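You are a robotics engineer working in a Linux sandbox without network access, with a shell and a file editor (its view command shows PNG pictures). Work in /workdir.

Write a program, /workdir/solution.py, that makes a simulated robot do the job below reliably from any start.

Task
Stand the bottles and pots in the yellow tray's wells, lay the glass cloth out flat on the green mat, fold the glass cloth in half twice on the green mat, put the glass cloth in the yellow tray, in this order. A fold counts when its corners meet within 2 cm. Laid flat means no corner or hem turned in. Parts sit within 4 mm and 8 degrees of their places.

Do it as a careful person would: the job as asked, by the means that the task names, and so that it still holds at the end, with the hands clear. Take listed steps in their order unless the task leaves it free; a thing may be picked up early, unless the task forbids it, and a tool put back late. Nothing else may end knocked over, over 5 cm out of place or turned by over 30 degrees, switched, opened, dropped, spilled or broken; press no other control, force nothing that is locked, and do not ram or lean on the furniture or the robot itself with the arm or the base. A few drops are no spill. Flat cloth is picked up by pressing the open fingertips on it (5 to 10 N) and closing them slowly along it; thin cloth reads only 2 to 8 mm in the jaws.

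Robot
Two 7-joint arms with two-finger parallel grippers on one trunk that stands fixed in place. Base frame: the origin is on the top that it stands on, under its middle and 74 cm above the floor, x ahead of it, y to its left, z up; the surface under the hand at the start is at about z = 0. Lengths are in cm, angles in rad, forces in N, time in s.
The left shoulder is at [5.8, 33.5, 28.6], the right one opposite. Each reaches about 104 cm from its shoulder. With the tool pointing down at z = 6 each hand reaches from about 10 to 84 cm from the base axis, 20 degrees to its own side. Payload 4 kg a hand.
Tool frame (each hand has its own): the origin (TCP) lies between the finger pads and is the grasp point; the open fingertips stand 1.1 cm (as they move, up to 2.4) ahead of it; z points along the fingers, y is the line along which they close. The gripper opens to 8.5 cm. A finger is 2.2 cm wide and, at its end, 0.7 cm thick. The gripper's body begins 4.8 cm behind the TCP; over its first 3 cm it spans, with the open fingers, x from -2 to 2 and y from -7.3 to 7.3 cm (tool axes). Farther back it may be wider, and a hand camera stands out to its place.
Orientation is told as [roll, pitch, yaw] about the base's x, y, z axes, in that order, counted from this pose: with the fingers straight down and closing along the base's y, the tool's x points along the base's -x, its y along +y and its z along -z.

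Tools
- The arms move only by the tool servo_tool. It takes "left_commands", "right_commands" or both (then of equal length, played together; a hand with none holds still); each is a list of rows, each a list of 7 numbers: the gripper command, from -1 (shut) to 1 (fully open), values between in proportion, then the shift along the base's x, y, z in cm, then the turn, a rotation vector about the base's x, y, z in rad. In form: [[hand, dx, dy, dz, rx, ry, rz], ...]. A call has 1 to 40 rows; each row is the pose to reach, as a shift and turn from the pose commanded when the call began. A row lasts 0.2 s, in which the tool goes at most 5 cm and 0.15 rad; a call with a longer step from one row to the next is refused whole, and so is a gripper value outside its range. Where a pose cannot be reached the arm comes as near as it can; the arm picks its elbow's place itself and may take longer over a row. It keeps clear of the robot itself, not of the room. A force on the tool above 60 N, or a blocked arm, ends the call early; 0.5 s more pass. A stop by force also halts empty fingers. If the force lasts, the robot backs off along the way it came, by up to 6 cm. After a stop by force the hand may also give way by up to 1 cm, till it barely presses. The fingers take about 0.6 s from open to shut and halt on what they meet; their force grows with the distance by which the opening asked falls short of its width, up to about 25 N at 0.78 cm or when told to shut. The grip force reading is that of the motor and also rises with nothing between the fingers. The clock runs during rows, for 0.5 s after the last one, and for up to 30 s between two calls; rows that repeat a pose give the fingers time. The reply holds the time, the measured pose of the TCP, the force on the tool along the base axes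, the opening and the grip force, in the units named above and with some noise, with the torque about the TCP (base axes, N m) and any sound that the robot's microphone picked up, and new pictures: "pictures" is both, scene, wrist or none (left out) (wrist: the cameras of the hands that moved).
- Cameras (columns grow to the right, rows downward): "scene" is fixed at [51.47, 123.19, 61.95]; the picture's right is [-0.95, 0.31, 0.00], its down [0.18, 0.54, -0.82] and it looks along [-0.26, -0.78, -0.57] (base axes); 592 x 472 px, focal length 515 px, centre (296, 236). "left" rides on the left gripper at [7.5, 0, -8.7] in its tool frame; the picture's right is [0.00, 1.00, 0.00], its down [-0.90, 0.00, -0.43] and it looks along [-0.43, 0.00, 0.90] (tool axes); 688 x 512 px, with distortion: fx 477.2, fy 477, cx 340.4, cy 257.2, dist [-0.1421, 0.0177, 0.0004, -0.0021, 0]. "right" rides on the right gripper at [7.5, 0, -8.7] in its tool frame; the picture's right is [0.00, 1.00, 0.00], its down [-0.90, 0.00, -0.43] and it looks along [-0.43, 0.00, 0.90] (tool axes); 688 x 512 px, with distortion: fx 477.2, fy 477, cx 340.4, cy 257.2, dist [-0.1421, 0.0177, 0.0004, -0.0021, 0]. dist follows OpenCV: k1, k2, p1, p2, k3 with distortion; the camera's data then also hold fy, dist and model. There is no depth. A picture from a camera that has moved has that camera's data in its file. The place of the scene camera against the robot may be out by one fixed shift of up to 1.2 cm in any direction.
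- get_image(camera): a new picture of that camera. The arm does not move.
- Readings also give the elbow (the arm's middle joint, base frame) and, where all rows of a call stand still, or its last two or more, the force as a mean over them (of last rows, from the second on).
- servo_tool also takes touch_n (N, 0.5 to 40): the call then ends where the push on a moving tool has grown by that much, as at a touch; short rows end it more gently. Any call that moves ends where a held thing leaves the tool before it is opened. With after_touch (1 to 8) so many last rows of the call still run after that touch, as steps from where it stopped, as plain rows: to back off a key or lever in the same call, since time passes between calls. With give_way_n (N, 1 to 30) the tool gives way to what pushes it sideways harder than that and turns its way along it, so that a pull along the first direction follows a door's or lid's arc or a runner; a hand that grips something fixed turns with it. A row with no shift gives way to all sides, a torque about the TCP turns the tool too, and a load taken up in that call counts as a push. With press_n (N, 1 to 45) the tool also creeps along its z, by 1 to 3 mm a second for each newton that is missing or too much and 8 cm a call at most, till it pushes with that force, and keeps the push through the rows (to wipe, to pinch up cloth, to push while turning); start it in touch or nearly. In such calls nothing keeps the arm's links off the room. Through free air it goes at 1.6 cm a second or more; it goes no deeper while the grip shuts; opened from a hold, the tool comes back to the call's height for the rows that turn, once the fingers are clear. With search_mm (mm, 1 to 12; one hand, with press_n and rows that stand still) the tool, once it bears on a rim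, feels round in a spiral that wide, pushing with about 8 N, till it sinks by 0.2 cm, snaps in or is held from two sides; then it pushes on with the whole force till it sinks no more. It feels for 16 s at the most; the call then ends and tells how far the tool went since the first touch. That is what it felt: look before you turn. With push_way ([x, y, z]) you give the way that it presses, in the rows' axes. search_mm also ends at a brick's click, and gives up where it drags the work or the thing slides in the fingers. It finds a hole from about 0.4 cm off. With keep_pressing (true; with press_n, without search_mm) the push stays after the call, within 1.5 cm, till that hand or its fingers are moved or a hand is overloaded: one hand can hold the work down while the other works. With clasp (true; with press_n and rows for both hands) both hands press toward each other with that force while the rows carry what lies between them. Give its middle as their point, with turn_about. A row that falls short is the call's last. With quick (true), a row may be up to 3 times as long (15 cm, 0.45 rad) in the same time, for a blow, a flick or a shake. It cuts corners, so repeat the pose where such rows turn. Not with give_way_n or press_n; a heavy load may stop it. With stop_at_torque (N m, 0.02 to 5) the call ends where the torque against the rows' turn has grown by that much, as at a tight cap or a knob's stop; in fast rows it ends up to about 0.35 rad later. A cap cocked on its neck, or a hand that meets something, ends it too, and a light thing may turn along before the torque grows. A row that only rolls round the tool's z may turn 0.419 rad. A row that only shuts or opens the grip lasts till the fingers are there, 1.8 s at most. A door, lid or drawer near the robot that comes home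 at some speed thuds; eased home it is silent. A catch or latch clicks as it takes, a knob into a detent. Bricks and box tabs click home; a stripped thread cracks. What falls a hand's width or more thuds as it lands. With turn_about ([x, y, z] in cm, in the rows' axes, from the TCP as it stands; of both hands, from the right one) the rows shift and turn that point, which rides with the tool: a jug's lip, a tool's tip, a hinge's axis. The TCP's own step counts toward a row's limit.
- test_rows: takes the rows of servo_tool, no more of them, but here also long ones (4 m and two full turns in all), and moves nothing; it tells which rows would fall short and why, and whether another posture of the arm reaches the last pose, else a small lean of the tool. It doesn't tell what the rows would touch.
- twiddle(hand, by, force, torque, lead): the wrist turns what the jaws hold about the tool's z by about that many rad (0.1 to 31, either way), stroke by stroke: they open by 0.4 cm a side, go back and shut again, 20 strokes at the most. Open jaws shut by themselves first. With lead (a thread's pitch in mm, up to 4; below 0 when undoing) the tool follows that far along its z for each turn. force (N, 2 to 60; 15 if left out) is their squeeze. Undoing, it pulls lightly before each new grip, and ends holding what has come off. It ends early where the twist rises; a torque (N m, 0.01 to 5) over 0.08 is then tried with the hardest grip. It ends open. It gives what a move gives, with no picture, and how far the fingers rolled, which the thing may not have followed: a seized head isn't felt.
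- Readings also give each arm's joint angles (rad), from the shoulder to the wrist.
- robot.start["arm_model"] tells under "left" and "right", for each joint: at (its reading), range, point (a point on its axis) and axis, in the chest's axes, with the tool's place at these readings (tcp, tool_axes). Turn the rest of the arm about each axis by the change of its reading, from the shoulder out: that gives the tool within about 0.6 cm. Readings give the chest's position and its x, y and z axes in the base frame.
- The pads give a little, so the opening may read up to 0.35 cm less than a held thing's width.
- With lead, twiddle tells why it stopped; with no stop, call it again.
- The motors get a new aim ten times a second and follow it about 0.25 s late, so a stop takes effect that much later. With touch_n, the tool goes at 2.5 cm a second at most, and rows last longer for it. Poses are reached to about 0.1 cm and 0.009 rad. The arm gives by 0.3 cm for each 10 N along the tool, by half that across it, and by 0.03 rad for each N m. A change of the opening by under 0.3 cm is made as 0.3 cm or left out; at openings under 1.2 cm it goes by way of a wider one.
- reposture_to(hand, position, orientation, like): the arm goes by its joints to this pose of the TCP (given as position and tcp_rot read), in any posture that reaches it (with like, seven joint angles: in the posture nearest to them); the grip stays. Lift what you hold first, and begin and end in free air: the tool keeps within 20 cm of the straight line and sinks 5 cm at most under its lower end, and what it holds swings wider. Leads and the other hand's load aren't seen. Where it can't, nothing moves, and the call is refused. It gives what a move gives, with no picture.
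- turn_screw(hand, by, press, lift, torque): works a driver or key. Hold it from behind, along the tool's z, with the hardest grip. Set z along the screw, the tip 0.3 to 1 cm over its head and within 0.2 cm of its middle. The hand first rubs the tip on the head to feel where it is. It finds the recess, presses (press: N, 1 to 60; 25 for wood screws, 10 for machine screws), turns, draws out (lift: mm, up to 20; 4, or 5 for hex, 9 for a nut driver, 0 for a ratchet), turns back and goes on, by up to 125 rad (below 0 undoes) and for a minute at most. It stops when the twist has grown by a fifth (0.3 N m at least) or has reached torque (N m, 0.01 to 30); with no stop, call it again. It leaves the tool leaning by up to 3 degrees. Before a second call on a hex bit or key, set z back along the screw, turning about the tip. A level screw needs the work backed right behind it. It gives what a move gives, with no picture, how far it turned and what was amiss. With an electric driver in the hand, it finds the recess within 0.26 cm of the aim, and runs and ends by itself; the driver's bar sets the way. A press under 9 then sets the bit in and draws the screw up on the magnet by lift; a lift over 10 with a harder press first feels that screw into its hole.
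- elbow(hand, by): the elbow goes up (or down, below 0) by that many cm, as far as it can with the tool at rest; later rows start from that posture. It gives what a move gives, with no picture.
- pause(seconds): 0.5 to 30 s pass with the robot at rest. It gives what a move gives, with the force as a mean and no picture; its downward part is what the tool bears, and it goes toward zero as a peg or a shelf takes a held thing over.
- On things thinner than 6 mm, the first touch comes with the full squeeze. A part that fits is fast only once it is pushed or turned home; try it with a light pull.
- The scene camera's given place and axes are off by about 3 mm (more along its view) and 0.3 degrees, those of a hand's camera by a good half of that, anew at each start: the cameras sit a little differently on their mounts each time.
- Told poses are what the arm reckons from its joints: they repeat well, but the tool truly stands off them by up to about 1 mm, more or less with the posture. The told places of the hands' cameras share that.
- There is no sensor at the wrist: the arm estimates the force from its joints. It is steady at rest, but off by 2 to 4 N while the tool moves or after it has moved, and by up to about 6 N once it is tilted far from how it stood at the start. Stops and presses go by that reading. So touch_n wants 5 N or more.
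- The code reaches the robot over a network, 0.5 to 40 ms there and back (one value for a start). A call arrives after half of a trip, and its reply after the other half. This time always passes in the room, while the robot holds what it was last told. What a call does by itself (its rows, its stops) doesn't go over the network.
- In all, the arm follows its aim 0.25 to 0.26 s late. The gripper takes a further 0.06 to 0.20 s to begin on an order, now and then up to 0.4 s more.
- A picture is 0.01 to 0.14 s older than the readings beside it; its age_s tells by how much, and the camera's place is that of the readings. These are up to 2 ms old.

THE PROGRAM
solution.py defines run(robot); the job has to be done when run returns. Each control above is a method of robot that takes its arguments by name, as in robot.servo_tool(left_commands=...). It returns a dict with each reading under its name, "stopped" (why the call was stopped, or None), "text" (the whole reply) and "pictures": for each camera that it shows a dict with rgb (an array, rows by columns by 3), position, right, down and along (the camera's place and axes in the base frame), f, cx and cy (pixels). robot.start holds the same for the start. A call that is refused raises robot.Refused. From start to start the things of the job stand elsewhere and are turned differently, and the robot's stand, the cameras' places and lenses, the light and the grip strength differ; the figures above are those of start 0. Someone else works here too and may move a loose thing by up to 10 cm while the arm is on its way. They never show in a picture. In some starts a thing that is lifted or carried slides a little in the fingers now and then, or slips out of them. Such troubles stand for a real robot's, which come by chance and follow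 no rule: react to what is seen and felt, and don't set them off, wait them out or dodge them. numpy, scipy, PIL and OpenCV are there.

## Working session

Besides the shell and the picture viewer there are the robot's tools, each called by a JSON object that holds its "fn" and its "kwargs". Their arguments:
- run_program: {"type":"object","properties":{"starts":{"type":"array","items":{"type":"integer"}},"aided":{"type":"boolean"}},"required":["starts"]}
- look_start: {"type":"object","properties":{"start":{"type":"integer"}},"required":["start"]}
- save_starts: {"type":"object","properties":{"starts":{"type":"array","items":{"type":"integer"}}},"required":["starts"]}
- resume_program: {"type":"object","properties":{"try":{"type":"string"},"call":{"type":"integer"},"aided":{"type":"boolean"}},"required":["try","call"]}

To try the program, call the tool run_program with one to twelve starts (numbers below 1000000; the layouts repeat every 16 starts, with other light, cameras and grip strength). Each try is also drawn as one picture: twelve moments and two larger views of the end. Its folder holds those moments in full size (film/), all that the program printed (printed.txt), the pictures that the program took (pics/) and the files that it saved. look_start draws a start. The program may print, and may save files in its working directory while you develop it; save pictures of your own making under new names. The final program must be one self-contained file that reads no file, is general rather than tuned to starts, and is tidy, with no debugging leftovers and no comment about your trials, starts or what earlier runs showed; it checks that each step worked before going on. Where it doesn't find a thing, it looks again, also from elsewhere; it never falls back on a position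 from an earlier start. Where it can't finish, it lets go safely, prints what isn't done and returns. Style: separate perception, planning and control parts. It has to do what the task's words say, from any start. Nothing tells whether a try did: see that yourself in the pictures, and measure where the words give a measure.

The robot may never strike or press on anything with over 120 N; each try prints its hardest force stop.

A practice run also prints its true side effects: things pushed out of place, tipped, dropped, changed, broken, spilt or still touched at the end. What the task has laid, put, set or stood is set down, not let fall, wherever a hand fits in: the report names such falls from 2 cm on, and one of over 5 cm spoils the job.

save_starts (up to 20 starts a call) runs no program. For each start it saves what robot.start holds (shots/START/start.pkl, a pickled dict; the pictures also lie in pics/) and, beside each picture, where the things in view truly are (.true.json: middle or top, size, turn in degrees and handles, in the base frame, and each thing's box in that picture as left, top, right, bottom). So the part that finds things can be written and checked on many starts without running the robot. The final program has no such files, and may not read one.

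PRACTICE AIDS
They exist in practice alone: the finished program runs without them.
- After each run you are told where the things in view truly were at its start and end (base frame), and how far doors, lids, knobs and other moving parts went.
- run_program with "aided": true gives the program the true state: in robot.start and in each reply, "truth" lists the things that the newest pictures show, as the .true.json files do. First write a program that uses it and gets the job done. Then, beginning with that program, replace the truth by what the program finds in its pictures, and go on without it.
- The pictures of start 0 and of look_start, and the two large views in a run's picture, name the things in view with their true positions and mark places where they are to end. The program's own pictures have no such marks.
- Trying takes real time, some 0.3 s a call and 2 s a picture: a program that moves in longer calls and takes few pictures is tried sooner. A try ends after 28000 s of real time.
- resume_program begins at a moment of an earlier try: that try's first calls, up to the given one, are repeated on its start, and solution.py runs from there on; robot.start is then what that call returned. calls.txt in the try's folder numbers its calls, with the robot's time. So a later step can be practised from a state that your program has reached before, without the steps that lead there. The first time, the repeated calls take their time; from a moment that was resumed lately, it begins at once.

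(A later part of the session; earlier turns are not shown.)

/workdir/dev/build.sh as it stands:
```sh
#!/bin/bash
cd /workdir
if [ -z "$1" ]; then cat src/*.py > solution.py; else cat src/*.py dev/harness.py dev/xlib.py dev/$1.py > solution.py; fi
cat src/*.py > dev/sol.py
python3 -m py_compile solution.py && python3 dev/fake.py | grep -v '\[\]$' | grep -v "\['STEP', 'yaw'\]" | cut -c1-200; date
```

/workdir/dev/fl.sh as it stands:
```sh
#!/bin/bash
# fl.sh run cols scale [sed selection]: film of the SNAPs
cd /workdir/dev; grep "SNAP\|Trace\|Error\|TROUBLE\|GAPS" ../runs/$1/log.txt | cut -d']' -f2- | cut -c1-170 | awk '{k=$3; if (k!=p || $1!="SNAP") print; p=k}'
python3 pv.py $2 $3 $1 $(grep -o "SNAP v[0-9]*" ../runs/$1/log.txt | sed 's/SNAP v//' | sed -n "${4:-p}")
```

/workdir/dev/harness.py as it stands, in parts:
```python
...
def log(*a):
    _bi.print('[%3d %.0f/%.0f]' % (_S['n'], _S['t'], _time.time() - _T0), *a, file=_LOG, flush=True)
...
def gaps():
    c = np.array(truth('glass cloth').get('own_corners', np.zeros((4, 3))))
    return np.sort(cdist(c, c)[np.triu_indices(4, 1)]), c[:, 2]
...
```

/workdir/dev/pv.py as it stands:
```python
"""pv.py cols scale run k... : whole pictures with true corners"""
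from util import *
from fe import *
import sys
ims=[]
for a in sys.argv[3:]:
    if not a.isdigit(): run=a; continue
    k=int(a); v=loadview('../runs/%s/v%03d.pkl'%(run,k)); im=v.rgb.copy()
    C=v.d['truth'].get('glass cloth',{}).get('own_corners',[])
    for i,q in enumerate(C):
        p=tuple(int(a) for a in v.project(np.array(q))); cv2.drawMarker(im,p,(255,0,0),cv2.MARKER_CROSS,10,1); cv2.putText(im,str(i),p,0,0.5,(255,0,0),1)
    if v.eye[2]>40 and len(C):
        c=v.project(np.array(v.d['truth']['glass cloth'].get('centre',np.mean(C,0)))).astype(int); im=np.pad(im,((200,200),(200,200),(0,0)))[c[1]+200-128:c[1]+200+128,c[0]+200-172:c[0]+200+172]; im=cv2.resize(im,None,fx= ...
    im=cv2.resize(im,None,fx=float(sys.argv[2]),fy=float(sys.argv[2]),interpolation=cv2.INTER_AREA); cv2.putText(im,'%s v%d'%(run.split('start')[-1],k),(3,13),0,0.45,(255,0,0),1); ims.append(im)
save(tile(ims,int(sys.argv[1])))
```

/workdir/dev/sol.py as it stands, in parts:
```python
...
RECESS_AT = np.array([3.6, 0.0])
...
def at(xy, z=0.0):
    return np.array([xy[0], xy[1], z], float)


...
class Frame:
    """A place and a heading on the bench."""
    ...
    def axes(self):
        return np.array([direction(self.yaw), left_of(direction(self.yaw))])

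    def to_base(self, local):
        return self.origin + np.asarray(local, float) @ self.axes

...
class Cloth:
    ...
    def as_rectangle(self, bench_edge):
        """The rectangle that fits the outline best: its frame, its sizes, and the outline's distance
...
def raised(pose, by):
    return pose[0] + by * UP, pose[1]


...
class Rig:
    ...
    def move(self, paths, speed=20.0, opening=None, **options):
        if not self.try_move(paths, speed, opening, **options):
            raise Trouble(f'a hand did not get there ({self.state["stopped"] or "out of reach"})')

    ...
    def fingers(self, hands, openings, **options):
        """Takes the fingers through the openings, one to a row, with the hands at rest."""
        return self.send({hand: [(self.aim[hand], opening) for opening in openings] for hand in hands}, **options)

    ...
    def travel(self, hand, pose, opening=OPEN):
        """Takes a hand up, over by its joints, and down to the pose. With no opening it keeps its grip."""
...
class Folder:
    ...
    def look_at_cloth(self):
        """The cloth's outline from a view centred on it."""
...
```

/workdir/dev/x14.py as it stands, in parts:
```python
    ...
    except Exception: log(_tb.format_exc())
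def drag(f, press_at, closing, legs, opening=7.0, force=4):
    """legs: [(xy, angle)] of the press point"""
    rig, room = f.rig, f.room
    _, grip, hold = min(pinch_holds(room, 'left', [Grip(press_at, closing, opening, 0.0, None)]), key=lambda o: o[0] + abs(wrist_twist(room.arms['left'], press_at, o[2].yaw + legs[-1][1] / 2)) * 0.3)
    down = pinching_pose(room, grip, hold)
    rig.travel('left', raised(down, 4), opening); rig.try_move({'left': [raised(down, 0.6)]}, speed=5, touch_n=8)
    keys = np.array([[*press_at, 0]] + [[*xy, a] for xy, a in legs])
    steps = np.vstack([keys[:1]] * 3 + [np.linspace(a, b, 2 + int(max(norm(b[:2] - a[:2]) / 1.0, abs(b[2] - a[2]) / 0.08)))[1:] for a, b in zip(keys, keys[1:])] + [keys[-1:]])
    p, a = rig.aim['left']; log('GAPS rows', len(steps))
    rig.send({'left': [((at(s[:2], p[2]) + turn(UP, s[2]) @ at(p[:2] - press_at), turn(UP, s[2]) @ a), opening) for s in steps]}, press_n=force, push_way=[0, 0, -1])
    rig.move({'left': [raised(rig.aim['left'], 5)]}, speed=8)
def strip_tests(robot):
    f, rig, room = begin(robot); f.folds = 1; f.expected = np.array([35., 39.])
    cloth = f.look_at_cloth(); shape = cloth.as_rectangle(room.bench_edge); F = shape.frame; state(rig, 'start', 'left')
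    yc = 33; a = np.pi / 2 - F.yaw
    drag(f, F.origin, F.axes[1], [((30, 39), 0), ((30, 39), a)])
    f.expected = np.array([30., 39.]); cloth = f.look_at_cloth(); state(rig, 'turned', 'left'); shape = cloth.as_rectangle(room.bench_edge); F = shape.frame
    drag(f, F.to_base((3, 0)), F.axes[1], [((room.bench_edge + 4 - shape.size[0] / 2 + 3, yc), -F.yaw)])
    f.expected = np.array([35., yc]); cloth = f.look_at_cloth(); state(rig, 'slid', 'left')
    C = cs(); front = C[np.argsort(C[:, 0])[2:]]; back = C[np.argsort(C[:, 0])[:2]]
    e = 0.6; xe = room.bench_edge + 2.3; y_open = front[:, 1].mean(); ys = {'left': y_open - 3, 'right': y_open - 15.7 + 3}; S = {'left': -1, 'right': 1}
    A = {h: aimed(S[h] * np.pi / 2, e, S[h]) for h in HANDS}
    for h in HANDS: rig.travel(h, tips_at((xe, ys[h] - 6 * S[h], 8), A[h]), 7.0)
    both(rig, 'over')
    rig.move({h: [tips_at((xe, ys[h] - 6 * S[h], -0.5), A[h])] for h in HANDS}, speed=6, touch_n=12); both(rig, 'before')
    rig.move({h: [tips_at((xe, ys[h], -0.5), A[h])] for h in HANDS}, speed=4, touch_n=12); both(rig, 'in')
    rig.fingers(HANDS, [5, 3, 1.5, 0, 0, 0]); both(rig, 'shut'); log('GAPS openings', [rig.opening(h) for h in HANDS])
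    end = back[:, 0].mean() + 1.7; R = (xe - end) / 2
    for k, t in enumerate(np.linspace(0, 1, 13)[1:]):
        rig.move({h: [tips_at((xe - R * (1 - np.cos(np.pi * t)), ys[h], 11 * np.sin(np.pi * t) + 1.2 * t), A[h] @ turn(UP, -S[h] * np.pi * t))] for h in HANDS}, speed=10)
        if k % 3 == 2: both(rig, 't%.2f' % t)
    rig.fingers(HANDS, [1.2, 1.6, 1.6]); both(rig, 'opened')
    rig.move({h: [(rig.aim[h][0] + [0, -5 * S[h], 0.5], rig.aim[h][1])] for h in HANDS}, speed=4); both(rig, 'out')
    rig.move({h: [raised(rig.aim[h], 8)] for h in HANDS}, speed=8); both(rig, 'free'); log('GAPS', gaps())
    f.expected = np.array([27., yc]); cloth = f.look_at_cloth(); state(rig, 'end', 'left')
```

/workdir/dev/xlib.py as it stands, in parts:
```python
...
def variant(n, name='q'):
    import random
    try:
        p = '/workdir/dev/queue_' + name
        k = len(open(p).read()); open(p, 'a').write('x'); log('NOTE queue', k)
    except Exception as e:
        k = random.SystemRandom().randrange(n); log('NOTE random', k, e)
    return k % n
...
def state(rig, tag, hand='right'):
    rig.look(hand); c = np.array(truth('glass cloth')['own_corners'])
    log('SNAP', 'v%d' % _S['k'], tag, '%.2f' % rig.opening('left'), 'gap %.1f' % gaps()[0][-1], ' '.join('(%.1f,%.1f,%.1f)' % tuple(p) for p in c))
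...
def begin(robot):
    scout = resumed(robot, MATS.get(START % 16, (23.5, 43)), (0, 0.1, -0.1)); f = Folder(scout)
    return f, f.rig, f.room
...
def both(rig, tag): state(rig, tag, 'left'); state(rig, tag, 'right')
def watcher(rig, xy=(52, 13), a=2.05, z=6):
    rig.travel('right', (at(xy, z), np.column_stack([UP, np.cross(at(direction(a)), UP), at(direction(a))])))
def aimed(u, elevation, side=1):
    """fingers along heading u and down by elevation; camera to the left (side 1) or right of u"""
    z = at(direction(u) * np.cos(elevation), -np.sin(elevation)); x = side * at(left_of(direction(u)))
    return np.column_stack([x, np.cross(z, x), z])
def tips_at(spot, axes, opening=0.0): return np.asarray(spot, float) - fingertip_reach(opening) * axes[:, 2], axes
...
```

View /tmp/m.png

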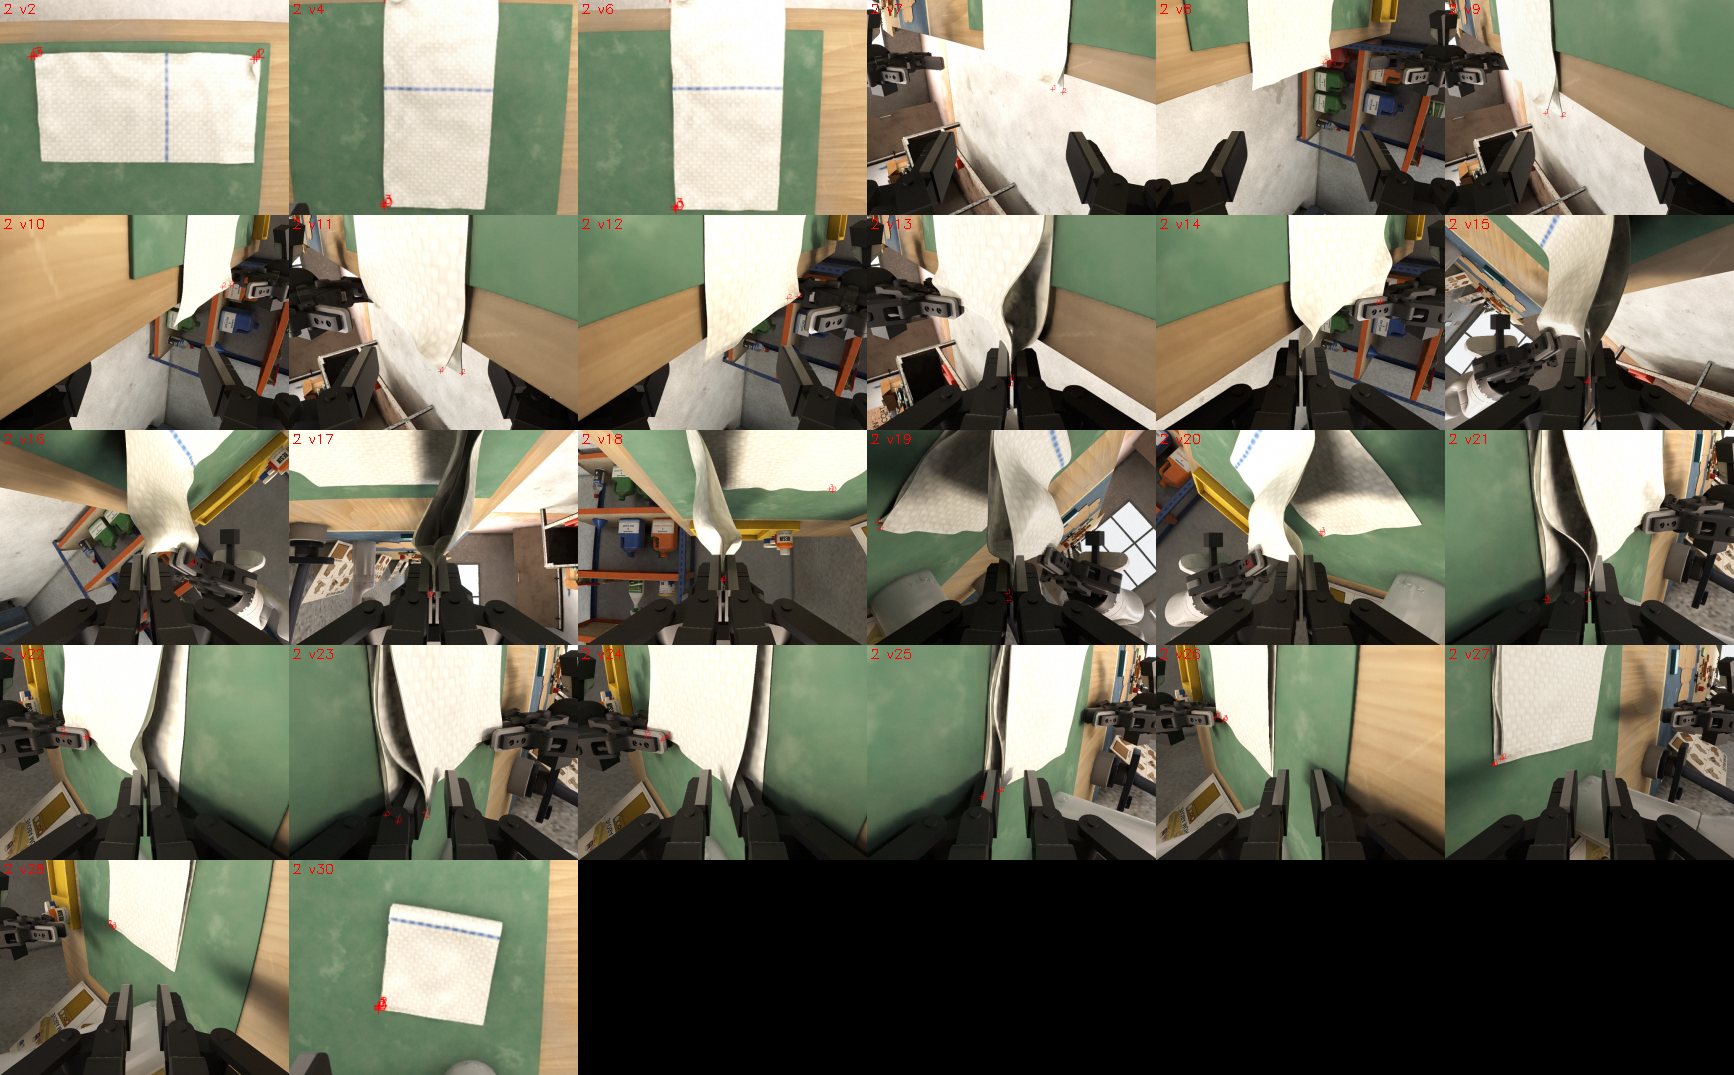

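```bash
cd /workdir/dev; tail -3 ../runs/043_start2/calls.txt | cut -c1-150; python3 - <<'EOF'
s=open('x14.py').read()
i=s.index('def drag'); j=s.index('def strip_tests')
open('xlib.py','a').write(s[i:j].replace("log('GAPS rows', len(steps))","pass").replace('force=4','force=8'))
open('x14.py','w').write(s[:i]+s[j:])
EOF
cat > x15.py <<'EOF'
def run(robot):
    try: stow_tests(robot)
    except Exception: log(_tb.format_exc())
def stow_tests(robot):
    f, rig, room = begin(robot); f.folds = 2; f.expected = np.array([26., 37.]); v = variant(3)
    room.tray = Frame(np.array([28.9, 77.4]), 0)
    cloth = f.look_at_cloth(); shape = cloth.as_rectangle(room.bench_edge); F = shape.frame; state(rig, 'start', 'left')
    if v == 1:
        drag(f, F.origin, F.axes[1], [((30, 40), np.pi / 2 - F.yaw)])
        f.expected = np.array([30., 40.]); cloth = f.look_at_cloth(); state(rig, 'turned', 'left'); F = cloth.as_rectangle(room.bench_edge).frame
    drag(f, F.to_base((-1, 0)), F.axes[1], [((room.bench_edge + 3.7 - 9, 40), -F.yaw)])
    f.expected = np.array([40., 40.]); cloth = f.look_at_cloth(); state(rig, 'slid', 'left')
    y = cloth.centre[1]; over = cloth.points[:, 0].min() + 16.1 - room.bench_edge; log('GAPS over', over)
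    A = aimed(np.pi, 0.8, 1); spot = np.array([room.bench_edge + 0.9, y, 0.2]); drop = 16 - (over - 0.9)
    rig.travel('left', (at((room.bench_edge, y), 20), aimed(np.pi, 1.3, 1)), 6.0)
    watcher(rig, (52, 13), 1.9, 4)
    rig.move({'left': [tips_at(spot + [4, 0, 5], A), tips_at(spot + [4, 0, -0.5], A)]}, speed=10); both(rig, 'before')
    rig.move({'left': [tips_at(spot, A)]}, speed=4, touch_n=12); both(rig, 'in')
    rig.fingers(['left'], [4, 2, 1, 0, 0, 0]); both(rig, 'shut')
    R = room.tray.to_base(RECESS_AT); rim = R[1] - 10.3; end = R[1] - 8 + drop
    if v < 2:
        keys = [((spot[0] - 1, y, 4), np.pi, 0.9), ((spot[0] - 5, y, drop + 3), np.pi, 1.4), ((R[0], rim - 6, drop + 2.5), 1.5 * np.pi, 1.5), ((R[0], rim - 2, drop + 1.2), 1.5 * np.pi, 1.5),
                ((R[0], rim + 1, drop + 0.7), 1.5 * np.pi, 1.5), ((R[0], rim + 4.5, drop - 2.5), 1.5 * np.pi, 1.4), ((R[0], rim + 8.5, 6.5), 1.5 * np.pi, 1.3), ((R[0], end - 3, 3.7), 1.5 * np.pi, 1.25), ((R[0], end, 1.3), 1.5 * np.pi, 1.2)]
    else:
        keys = [((spot[0], y, 2.5), np.pi, 0.9), ((spot[0] - 1, y + 6, 2.5), np.pi + 0.7, 0.9), ((spot[0] - 5, y + 11, 2.5), np.pi + 1.4, 0.9), ((R[0] + 3, rim - 10, 2.5), np.pi + 1.9, 1.0), ((R[0], rim - 4, 4.5), np.pi + 1.7, 1.0),
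                ((R[0], rim + 4, 4.8), 1.5 * np.pi, 1.1), ((R[0], end - 3, 3.7), 1.5 * np.pi, 1.2), ((R[0], end, 1.3), 1.5 * np.pi, 1.2)]
    watcher(rig, (42, 22), 1.75, 9)
    for k, (p, u, e) in enumerate(keys):
        rig.move({'left': [tips_at(p, aimed(u, e, 1))]}, speed=9)
        if k: state(rig, 'k%d' % k, 'right' if k % 2 else 'left')
    rig.move({'left': [raised(rig.aim['left'], 0.4)]}, speed=2, opening=2.4); state(rig, 'opened', 'left')
    rig.move({'left': [(rig.aim['left'][0] + [0, 1.5, 1.8], rig.aim['left'][1]), (rig.aim['left'][0] + [0, 4, 5], rig.aim['left'][1])]}, speed=5); state(rig, 'free', 'left'); log('GAPS', gaps())
    f.expected = R; cloth = f.look_at_cloth(); state(rig, 'end', 'left')
EOF
: > queue_q; ./build.sh x15
```

```text
331 637.2 s servo_tool
332 637.2 s get_image
333 639.3 s get_image
unused: ['cs', 'do_cloth', 'filmed', 'scene', 'side_camera', 'slerp', 'swivel', 'tb']
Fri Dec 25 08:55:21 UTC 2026
```

{"fn": "resume_program", "kwargs": {"try": "043_start2", "call": 333, "aided": true}}

```text
start 2: the program ran to its end; ended at 766 s after 69 calls; force stops 0; side effects: none; picture: runs/044_start2/film.png
truly, at the start (base frame, cm): resin bottle middle [13.8, 9.3, 4.1], turned -88.0 degrees; hardener bottle middle [3.1, 69.5, 3.3], turned -111.0 degrees; pigment pot middle [7.8, 8.1, 2.1], turned -157.0 degrees; gel coat pot middle [1.6, 77.3, 2.4], turned -120.0 degrees; glass cloth middle [27.0, 3.9, 1.7], its own corners [[19.3, 1.9, 2.7], [23.3, 13.7, 0.3], [24.7, 9.7, 1.8], [35.5, -8.6, 0.1]], 29% lying open; green mat top [23.5, 43.0, 0.3], turned -90.0 degrees; yellow tray top [32.1, 77.5, 0.4], turned -90.0 degrees; shackle pack middle [28.5, -15.0, 0.8], turned 5.0 degrees; brown mailer right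 inner wall middle [32.0, -26.6, 0.2], turned to 0.0 degrees (shut 90.0, open 0.0); yellow tray middle [28.5, 77.5, 1.2], turned 90.0 degrees; brown mailer right wall top middle [32.0, -30.0, 0.2], turned to 0.0 degrees (shut 90.0, open 0.0)
truly, at the end (base frame, cm): resin bottle middle [18.1, 69.5, 4.5], turned 15.0 degrees; hardener bottle middle [18.1, 74.5, 3.7], turned -126.0 degrees; pigment pot middle [18.1, 79.0, 2.5], turned 22.0 degrees; gel coat pot middle [18.1, 84.8, 2.8], turned -135.0 degrees; glass cloth middle [32.0, 75.7, 1.0], its own corners [[25.2, 67.0, 3.8], [24.8, 70.6, 0.9], [24.7, 71.0, 0.9], [24.8, 66.8, 3.0]], 28% lying open; green mat top [23.5, 43.0, 0.3], turned -90.0 degrees; yellow tray top [32.5, 77.4, 0.4], turned -90.0 degrees; brown mailer front wall middle [40.5, -46.0, 0.2], turned to 0.0 degrees (shut 90.0, open 0.0); brown mailer middle [32.0, -46.0, 0.2], turned 90.0 degrees; brown mailer right front ear middle [40.4, -34.6, 0.2], turned to -0.0 degrees (shut 90.0, open 0.0); brown mailer left front ear middle [40.4, -57.4, 0.2], turned to -0.0 degrees (shut 90.0, open 0.0); brown mailer right outer wall middle [32.0, -33.5, 0.2], turned to -0.0 degrees (shut 90.0, open 0.0); brown mailer back wall middle [23.4, -46.0, 0.2], turned to -0.0 degrees (shut 90.0, open 0.0); brown mailer left outer wall middle [32.0, -58.5, 0.2], turned to -0.0 degrees (shut 90.0, open 0.0); brown mailer right wall top middle [32.0, -30.0, 0.2], turned to 0.0 degrees (shut 90.0, open 0.0); brown mailer right back ear middle [23.6, -34.6, 0.2], turned to 0.0 degrees (shut 90.0, open 0.0)
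truly, parts that move: brown mailer right inner wall turns from 90 (shut) to 0 (open) degrees: 0 at the start, 0 to 0 on the way, 0 at the end; brown mailer right wall top turns from 90 (shut) to 0 (open) degrees: 0 at the start, 0 to 0 on the way, 0 at the end; brown mailer front wall turns from 90 (shut) to 0 (open) degrees: 0 at the start, 0 to 0 on the way, 0 at the end; brown mailer right front ear turns from 90 (shut) to 0 (open) degrees: -0 at the start, -0 to -0 on the way, -0 at the end; brown mailer left front ear turns from 90 (shut) to 0 (open) degrees: -0 at the start, -0 to -0 on the way, -0 at the end; brown mailer right outer wall turns from 90 (shut) to 0 (open) degrees: -0 at the start, -0 to -0 on the way, -0 at the end; brown mailer back wall turns from 90 (shut) to 0 (open) degrees: -0 at the start, -0 to -0 on the way, -0 at the end; brown mailer left outer wall turns from 90 (shut) to 0 (open) degrees: -0 at the start, -0 to -0 on the way, -0 at the end
```

{"fn": "resume_program", "kwargs": {"try": "043_start2", "call": 333, "aided": true}}

```text
start 2: the program ran to its end; ended at 810 s after 82 calls; force stops 0; side effects: none; picture: runs/045_start2/film.png
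truly, at the start (base frame, cm): resin bottle middle [13.8, 9.3, 4.1], turned -88.0 degrees; hardener bottle middle [3.1, 69.5, 3.3], turned -111.0 degrees; pigment pot middle [7.8, 8.1, 2.1], turned -157.0 degrees; gel coat pot middle [1.6, 77.3, 2.4], turned -120.0 degrees; glass cloth middle [27.0, 3.9, 1.7], its own corners [[19.3, 1.9, 2.7], [23.3, 13.7, 0.3], [24.7, 9.7, 1.8], [35.5, -8.6, 0.1]], 29% lying open; green mat top [23.5, 43.0, 0.3], turned -90.0 degrees; yellow tray top [32.1, 77.5, 0.4], turned -90.0 degrees; shackle pack middle [28.5, -15.0, 0.8], turned 5.0 degrees; brown mailer right inner wall middle [32.0, -26.6, 0.2], turned to 0.0 degrees (shut 90.0, open 0.0); yellow tray middle [28.5, 77.5, 1.2], turned 90.0 degrees; brown mailer right wall top middle [32.0, -30.0, 0.2], turned to 0.0 degrees (shut 90.0, open 0.0)
truly, at the end (base frame, cm): resin bottle middle [18.1, 69.5, 4.5], turned 15.0 degrees; hardener bottle middle [18.1, 74.5, 3.7], turned -126.0 degrees; pigment pot middle [18.1, 79.0, 2.5], turned 22.0 degrees; gel coat pot middle [18.1, 84.8, 2.8], turned -135.0 degrees; glass cloth middle [42.6, 40.3, 0.3], its own corners [[35.2, 32.3, 0.4], [35.4, 33.1, 1.3], [35.4, 33.3, 1.4], [35.1, 32.6, 0.4]], 24% lying open; green mat top [23.5, 43.0, 0.3], turned -90.0 degrees; yellow tray top [32.5, 77.4, 0.4], turned -90.0 degrees; brown mailer front wall middle [40.5, -46.0, 0.2], turned to 0.0 degrees (shut 90.0, open 0.0); brown mailer middle [32.0, -46.0, 0.2], turned 90.0 degrees; brown mailer right front ear middle [40.4, -34.6, 0.2], turned to -0.0 degrees (shut 90.0, open 0.0); brown mailer left front ear middle [40.4, -57.4, 0.2], turned to -0.0 degrees (shut 90.0, open 0.0); brown mailer right outer wall middle [32.0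, -33.5, 0.2], turned to -0.0 degrees (shut 90.0, open 0.0); brown mailer back wall middle [23.4, -46.0, 0.2], turned to -0.0 degrees (shut 90.0, open 0.0); brown mailer left outer wall middle [32.0, -58.5, 0.2], turned to -0.0 degrees (shut 90.0, open 0.0); brown mailer right wall top middle [32.0, -30.0, 0.2], turned to 0.0 degrees (shut 90.0, open 0.0); brown mailer right back ear middle [23.6, -34.6, 0.2], turned to 0.0 degrees (shut 90.0, open 0.0)
truly, parts that move: brown mailer right inner wall turns from 90 (shut) to 0 (open) degrees: 0 at the start, 0 to 0 on the way, 0 at the end; brown mailer right wall top turns from 90 (shut) to 0 (open) degrees: 0 at the start, 0 to 0 on the way, 0 at the end; brown mailer front wall turns from 90 (shut) to 0 (open) degrees: 0 at the start, 0 to 0 on the way, 0 at the end; brown mailer right front ear turns from 90 (shut) to 0 (open) degrees: -0 at the start, -0 to -0 on the way, -0 at the end; brown mailer left front ear turns from 90 (shut) to 0 (open) degrees: -0 at the start, -0 to -0 on the way, -0 at the end; brown mailer right outer wall turns from 90 (shut) to 0 (open) degrees: -0 at the start, -0 to -0 on the way, -0 at the end; brown mailer back wall turns from 90 (shut) to 0 (open) degrees: -0 at the start, -0 to -0 on the way, -0 at the end; brown mailer left outer wall turns from 90 (shut) to 0 (open) degrees: -0 at the start, -0 to -0 on the way, -0 at the end
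```

{"fn": "resume_program", "kwargs": {"try": "043_start2", "call": 333, "aided": true}}

```text
start 2: the program ran to its end; ended at 756 s after 68 calls; force stops 0; side effects: none; picture: runs/046_start2/film.png
truly, at the start (base frame, cm): resin bottle middle [13.8, 9.3, 4.1], turned -88.0 degrees; hardener bottle middle [3.1, 69.5, 3.3], turned -111.0 degrees; pigment pot middle [7.8, 8.1, 2.1], turned -157.0 degrees; gel coat pot middle [1.6, 77.3, 2.4], turned -120.0 degrees; glass cloth middle [27.0, 3.9, 1.7], its own corners [[19.3, 1.9, 2.7], [23.3, 13.7, 0.3], [24.7, 9.7, 1.8], [35.5, -8.6, 0.1]], 29% lying open; green mat top [23.5, 43.0, 0.3], turned -90.0 degrees; yellow tray top [32.1, 77.5, 0.4], turned -90.0 degrees; shackle pack middle [28.5, -15.0, 0.8], turned 5.0 degrees; brown mailer right inner wall middle [32.0, -26.6, 0.2], turned to 0.0 degrees (shut 90.0, open 0.0); yellow tray middle [28.5, 77.5, 1.2], turned 90.0 degrees; brown mailer right wall top middle [32.0, -30.0, 0.2], turned to 0.0 degrees (shut 90.0, open 0.0)
truly, at the end (base frame, cm): resin bottle middle [18.2, 69.5, 4.5], turned 15.0 degrees; hardener bottle middle [18.1, 74.6, 3.7], turned -126.0 degrees; pigment pot middle [18.1, 79.0, 2.5], turned 22.0 degrees; gel coat pot middle [18.1, 84.8, 2.8], turned -135.0 degrees; glass cloth middle [31.4, 77.8, 0.9], its own corners [[23.3, 70.8, 0.5], [23.6, 71.2, 0.9], [23.6, 71.6, 1.0], [23.3, 70.7, 0.5]], 25% lying open; green mat top [23.5, 43.0, 0.3], turned -90.0 degrees; yellow tray top [32.5, 77.5, 0.4], turned -90.0 degrees; brown mailer front wall middle [40.5, -46.0, 0.2], turned to 0.0 degrees (shut 90.0, open 0.0); brown mailer middle [32.0, -46.0, 0.2], turned 90.0 degrees; brown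 mailer right front ear middle [40.4, -34.6, 0.2], turned to -0.0 degrees (shut 90.0, open 0.0); brown mailer left front ear middle [40.4, -57.4, 0.2], turned to -0.0 degrees (shut 90.0, open 0.0); brown mailer right outer wall middle [32.0, -33.5, 0.2], turned to -0.0 degrees (shut 90.0, open 0.0); brown mailer back wall middle [23.4, -46.0, 0.2], turned to -0.0 degrees (shut 90.0, open 0.0); brown mailer left outer wall middle [32.0, -58.5, 0.2], turned to -0.0 degrees (shut 90.0, open 0.0); brown mailer right wall top middle [32.0, -30.0, 0.2], turned to 0.0 degrees (shut 90.0, open 0.0); brown mailer right back ear middle [23.6, -34.6, 0.2], turned to 0.0 degrees (shut 90.0, open 0.0)
truly, parts that move: brown mailer right inner wall turns from 90 (shut) to 0 (open) degrees: 0 at the start, 0 to 0 on the way, 0 at the end; brown mailer right wall top turns from 90 (shut) to 0 (open) degrees: 0 at the start, 0 to 0 on the way, 0 at the end; brown mailer front wall turns from 90 (shut) to 0 (open) degrees: 0 at the start, 0 to 0 on the way, 0 at the end; brown mailer right front ear turns from 90 (shut) to 0 (open) degrees: -0 at the start, -0 to -0 on the way, -0 at the end; brown mailer left front ear turns from 90 (shut) to 0 (open) degrees: -0 at the start, -0 to -0 on the way, -0 at the end; brown mailer right outer wall turns from 90 (shut) to 0 (open) degrees: -0 at the start, -0 to -0 on the way, -0 at the end; brown mailer back wall turns from 90 (shut) to 0 (open) degrees: -0 at the start, -0 to -0 on the way, -0 at the end; brown mailer left outer wall turns from 90 (shut) to 0 (open) degrees: -0 at the start, -0 to -0 on the way, -0 at the end
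```

```bash
cd /workdir/dev; ./fl.sh 044_start2 6 0.36; cp /tmp/m.png /tmp/a.png; ./fl.sh 045_start2 6 0.36 | head -20; cp /tmp/m.png /tmp/b.png;  ./fl.sh 046_start2 6 0.36; cp /tmp/m.png /tmp/c.png; grep -h "look_at_cloth\|  \. " ../runs/04[456]_start2/log.txt | cut -c1-160
```

```text
 SNAP v2 start 8.47 gap 1.4 (19.0,46.7,0.4) (19.8,46.4,1.3) (19.9,46.3,1.4) (19.2,46.7,0.4)
 SNAP v4 slid 8.47 gap 1.5 (34.9,48.1,0.4) (35.7,47.9,1.3) (36.0,48.0,1.4) (35.1,48.1,0.4)
 GAPS over 3.601494049258953
 SNAP v5 before 6.00 gap 1.5 (34.9,48.1,0.4) (35.7,47.9,1.3) (36.0,48.0,1.4) (35.1,48.1,0.4)
 SNAP v7 in 6.00 gap 1.5 (34.9,48.1,0.4) (35.7,47.9,1.3) (36.0,48.0,1.4) (35.1,48.1,0.4)
 SNAP v9 shut 0.32 gap 1.5 (36.2,48.4,0.4) (37.0,48.2,1.2) (37.5,48.3,1.2) (36.4,48.5,0.4)
 SNAP v11 k1 0.25 gap 4.5 (39.5,47.7,0.4) (42.0,47.5,3.6) (40.9,47.8,4.7) (40.0,47.9,0.4)
 SNAP v12 k2 0.25 gap 4.6 (25.7,55.3,0.4) (24.9,58.9,3.2) (25.0,58.1,4.0) (25.3,55.7,0.4)
 SNAP v13 k3 0.25 gap 4.5 (25.3,58.2,0.5) (24.8,62.3,2.2) (25.0,61.7,2.9) (24.9,58.6,0.4)
 SNAP v14 k4 0.25 gap 4.8 (24.9,60.5,0.6) (24.8,64.8,2.0) (24.8,64.9,2.5) (24.6,61.0,0.4)
 SNAP v15 k5 0.25 gap 5.2 (25.1,59.8,0.6) (24.6,64.4,1.7) (24.5,64.7,2.1) (24.7,60.2,0.4)
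 SNAP v16 k6 0.25 gap 5.8 (25.0,60.7,0.4) (24.6,65.3,3.0) (24.5,65.8,3.2) (24.6,61.2,0.4)
 SNAP v17 k7 0.25 gap 5.4 (24.9,63.7,2.0) (24.6,68.7,1.9) (24.6,69.1,1.8) (24.7,64.3,1.3)
 SNAP v18 k8 0.25 gap 5.0 (25.2,67.0,3.7) (24.8,70.6,0.9) (24.8,71.1,0.9) (24.8,66.8,3.0)
 SNAP v19 opened 2.36 gap 4.9 (25.2,67.0,3.8) (24.8,70.6,0.9) (24.7,71.0,1.0) (24.8,66.8,3.0)
 SNAP v20 free 2.36 gap 5.0 (25.2,67.0,3.8) (24.8,70.6,0.9) (24.7,71.0,0.9) (24.8,66.8,3.0)
 GAPS (array([0.41, 0.92, 4.34, 4.64, 4.7 , 4.97]), array([3.8, 0.9, 0.9, 3. ]))
 SNAP v22 end 8.51 gap 5.0 (25.2,67.0,3.8) (24.8,70.6,0.9) (24.7,71.0,0.9) (24.8,66.8,3.0)
 SNAP v2 start 8.47 gap 1.4 (19.0,46.7,0.4) (19.8,46.4,1.3) (19.9,46.3,1.4) (19.2,46.7,0.4)
 SNAP v4 turned 8.47 gap 1.4 (21.6,32.2,0.4) (21.8,33.1,1.3) (21.9,33.2,1.4) (21.6,32.5,0.4)
 SNAP v6 slid 8.47 gap 1.4 (35.2,32.3,0.4) (35.3,33.1,1.3) (35.4,33.3,1.4) (35.1,32.6,0.4)
 GAPS over 3.8000000000000043
 SNAP v7 before 6.00 gap 1.4 (35.2,32.3,0.4) (35.3,33.1,1.3) (35.4,33.3,1.4) (35.1,32.6,0.4)
 SNAP v9 in 6.00 gap 1.4 (35.2,32.3,0.4) (35.3,33.1,1.3) (35.4,33.3,1.4) (35.1,32.6,0.4)
 SNAP v11 shut 0.00 gap 1.4 (35.2,32.3,0.4) (35.4,33.1,1.3) (35.4,33.2,1.4) (35.1,32.6,0.4)
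 SNAP v13 k1 0.00 gap 1.4 (35.2,32.3,0.4) (35.4,33.1,1.3) (35.4,33.3,1.4) (35.1,32.6,0.4)
 SNAP v14 k2 0.00 gap 1.4 (35.2,32.3,0.4) (35.4,33.1,1.3) (35.4,33.3,1.4) (35.1,32.6,0.4)
 SNAP v15 k3 0.00 gap 1.4 (35.2,32.3,0.4) (35.4,33.1,1.3) (35.4,33.3,1.4) (35.1,32.6,0.4)
 SNAP v16 k4 0.00 gap 1.4 (35.2,32.3,0.4) (35.4,33.1,1.3) (35.4,33.3,1.4) (35.1,32.6,0.4)
 SNAP v17 k5 0.00 gap 1.4 (35.2,32.3,0.4) (35.4,33.1,1.3) (35.4,33.3,1.4) (35.1,32.6,0.4)
 SNAP v18 k6 0.00 gap 1.4 (35.2,32.3,0.4) (35.4,33.1,1.3) (35.4,33.3,1.4) (35.1,32.6,0.4)
 SNAP v19 k7 0.00 gap 1.4 (35.2,32.3,0.4) (35.4,33.1,1.3) (35.4,33.3,1.4) (35.1,32.6,0.4)
 SNAP v20 k8 0.00 gap 1.4 (35.2,32.3,0.4) (35.4,33.1,1.3) (35.4,33.3,1.4) (35.1,32.6,0.4)
 SNAP v21 opened 2.39 gap 1.4 (35.2,32.3,0.4) (35.4,33.1,1.3) (35.4,33.3,1.4) (35.1,32.6,0.4)
 SNAP v22 free 2.39 gap 1.4 (35.2,32.3,0.4) (35.4,33.1,1.3) (35.4,33.3,1.4) (35.1,32.6,0.4)
 GAPS (array([0.22, 0.32, 1.07, 1.22, 1.26, 1.43]), array([0.4, 1.3, 1.4, 0.4]))
 SNAP v25 end 8.47 gap 1.4 (35.2,32.3,0.4) (35.4,33.1,1.3) (35.4,33.3,1.4) (35.1,32.6,0.4)
 SNAP v2 start 8.47 gap 1.4 (19.0,46.7,0.4) (19.8,46.4,1.3) (19.9,46.3,1.4) (19.2,46.7,0.4)
 SNAP v4 slid 8.47 gap 1.5 (34.9,48.1,0.4) (35.7,47.9,1.3) (36.0,48.0,1.4) (35.1,48.2,0.4)
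 GAPS over 3.6000000000000014
 SNAP v5 before 6.00 gap 1.5 (34.9,48.1,0.4) (35.7,47.9,1.3) (36.0,48.0,1.4) (35.1,48.2,0.4)
 SNAP v7 in 6.00 gap 1.5 (34.9,48.1,0.4) (35.7,47.9,1.3) (36.0,48.0,1.4) (35.1,48.2,0.4)
 SNAP v9 shut 0.36 gap 1.6 (35.7,48.3,0.4) (36.5,48.1,1.2) (37.0,48.2,1.3) (35.9,48.3,0.4)
 SNAP v11 k1 0.25 gap 1.3 (32.7,45.3,0.4) (33.3,45.6,1.1) (33.6,45.9,1.1) (32.8,45.5,0.4)
 SNAP v12 k2 0.25 gap 1.4 (32.6,40.7,0.4) (33.0,41.4,1.2) (33.0,41.8,1.2) (32.6,40.9,0.4)
 SNAP v13 k3 0.25 gap 1.4 (32.0,42.7,0.4) (31.8,43.5,1.1) (31.7,43.9,1.1) (31.8,42.9,0.4)
 SNAP v14 k4 0.25 gap 1.2 (26.2,50.4,0.4) (26.2,51.1,0.9) (26.1,51.5,0.9) (26.1,50.5,0.4)
 SNAP v15 k5 0.25 gap 1.1 (24.4,59.3,0.4) (24.5,60.0,0.7) (24.5,60.3,0.8) (24.4,59.5,0.4)
 SNAP v16 k6 0.25 gap 1.1 (24.0,68.0,0.5) (24.3,68.6,0.9) (24.3,68.9,1.0) (24.1,67.9,0.5)
 SNAP v17 k7 0.29 gap 1.1 (23.3,71.1,0.5) (23.7,71.6,0.9) (23.7,71.9,1.0) (23.4,71.0,0.5)
 SNAP v18 opened 2.36 gap 1.1 (23.3,70.8,0.5) (23.6,71.3,1.0) (23.6,71.6,1.0) (23.3,70.7,0.5)
 SNAP v19 free 2.36 gap 1.1 (23.3,70.8,0.5) (23.6,71.2,0.9) (23.6,71.6,1.0) (23.3,70.7,0.5)
 GAPS (array([0.1 , 0.41, 0.64, 0.71, 0.99, 1.07]), array([0.5, 0.9, 1. , 0.5]))
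 SNAP v21 end 8.51 gap 1.1 (23.3,70.8,0.5) (23.6,71.2,0.9) (23.6,71.6,1.0) (23.3,70.7,0.5)
[  2 641/227] look_at_cloth () -> cloth ('v1', 256, 4, '(F([25.72 37.34] -0.168), [16.06 16.  ], 0.16, [0.22 0.26 0.27 0.19])', (0.27, [[19.0, 46.7, 0.4], [19.8
[ 12 659/258] look_at_cloth () -> cloth ('v3', 193, 2, '(F([140.69  40.86] 0.009), [211.1   16.04], 0.13, [0.23 0.   1.8  0.2 ])', (0.24, [[34.9, 48.1, 0.4], [3
[ 62 742/500]   . servo_tool None left hand out of reach, approached as far as the arm can: row 3 (row 3: joint 6 at its end (1 is at the shoulder); short by 0.
[ 68 755/527] look_at_cloth () -> cloth ('v21', 267, 3, '(F([32.49 74.99] 0.037), [15.75 16.99], 0.44, [0.56 0.09 0.31 0.26])', (0.28, [[25.2, 67.0, 3.8], [24.8
[  2 641/26] look_at_cloth () -> cloth ('v1', 257, 4, '(F([25.74 37.33] -0.168), [16.07 16.01], 0.18, [0.22 0.27 0.28 0.23])', (0.27, [[19.0, 46.7, 0.4], [19.8,
[ 13 677/81] look_at_cloth () -> cloth ('v3', 256, 4, '(F([29.83 39.71] -0.029), [16.05 15.98], 0.17, [0.18 0.19 0.27 0.24])', (0.26, [[21.6, 32.2, 0.4], [21.8,
[ 23 706/127] look_at_cloth () -> cloth ('v5', 192, 2, '(F([40.94 40.04] -0.002), [11.44 16.08], 0.18, [0.16 0.01 0.07 0.27])', (0.24, [[35.2, 32.3, 0.4], [35.3
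[ 73 788/273]   . servo_tool None left hand out of reach, approached as far as the arm can: row 3 (row 3: joint 6 at its end (1 is at the shoulder); short by 0.
[ 81 806/293] look_at_cloth () -> cloth ('v24', 192, 2, '(F([40.94 40.03] -0.000), [11.43 16.08], 0.16, [0.15 0.07 0.01 0.29])', (0.24, [[35.2, 32.3, 0.4], [35.
[  2 641/4] look_at_cloth () -> cloth ('v1', 257, 4, '(F([25.74 37.32] -0.168), [16.07 16.01], 0.14, [0.21 0.25 0.27 0.2 ])', (0.27, [[19.0, 46.7, 0.4], [19.8, 
[ 12 659/40] look_at_cloth () -> cloth ('v3', 194, 2, '(F([41.56 39.96] 0.004), [12.96 16.04], 0.11, [0.17 0.08 0.18 0.24])', (0.24, [[34.9, 48.1, 0.4], [35.7, 
[ 60 740/325]   . servo_tool None left hand out of reach, approached as far as the arm can: row 3 (row 3: joint 6 at its end (1 is at the shoulder); short by 1.
[ 67 754/341] look_at_cloth () -> cloth ('v20', 231, 3, '(F([31.82 77.2 ] -0.069), [15.79 14.72], 1.22, [0.25 0.15 0.66 0.09])', (0.25, [[23.3, 70.8, 0.5], [23.
```

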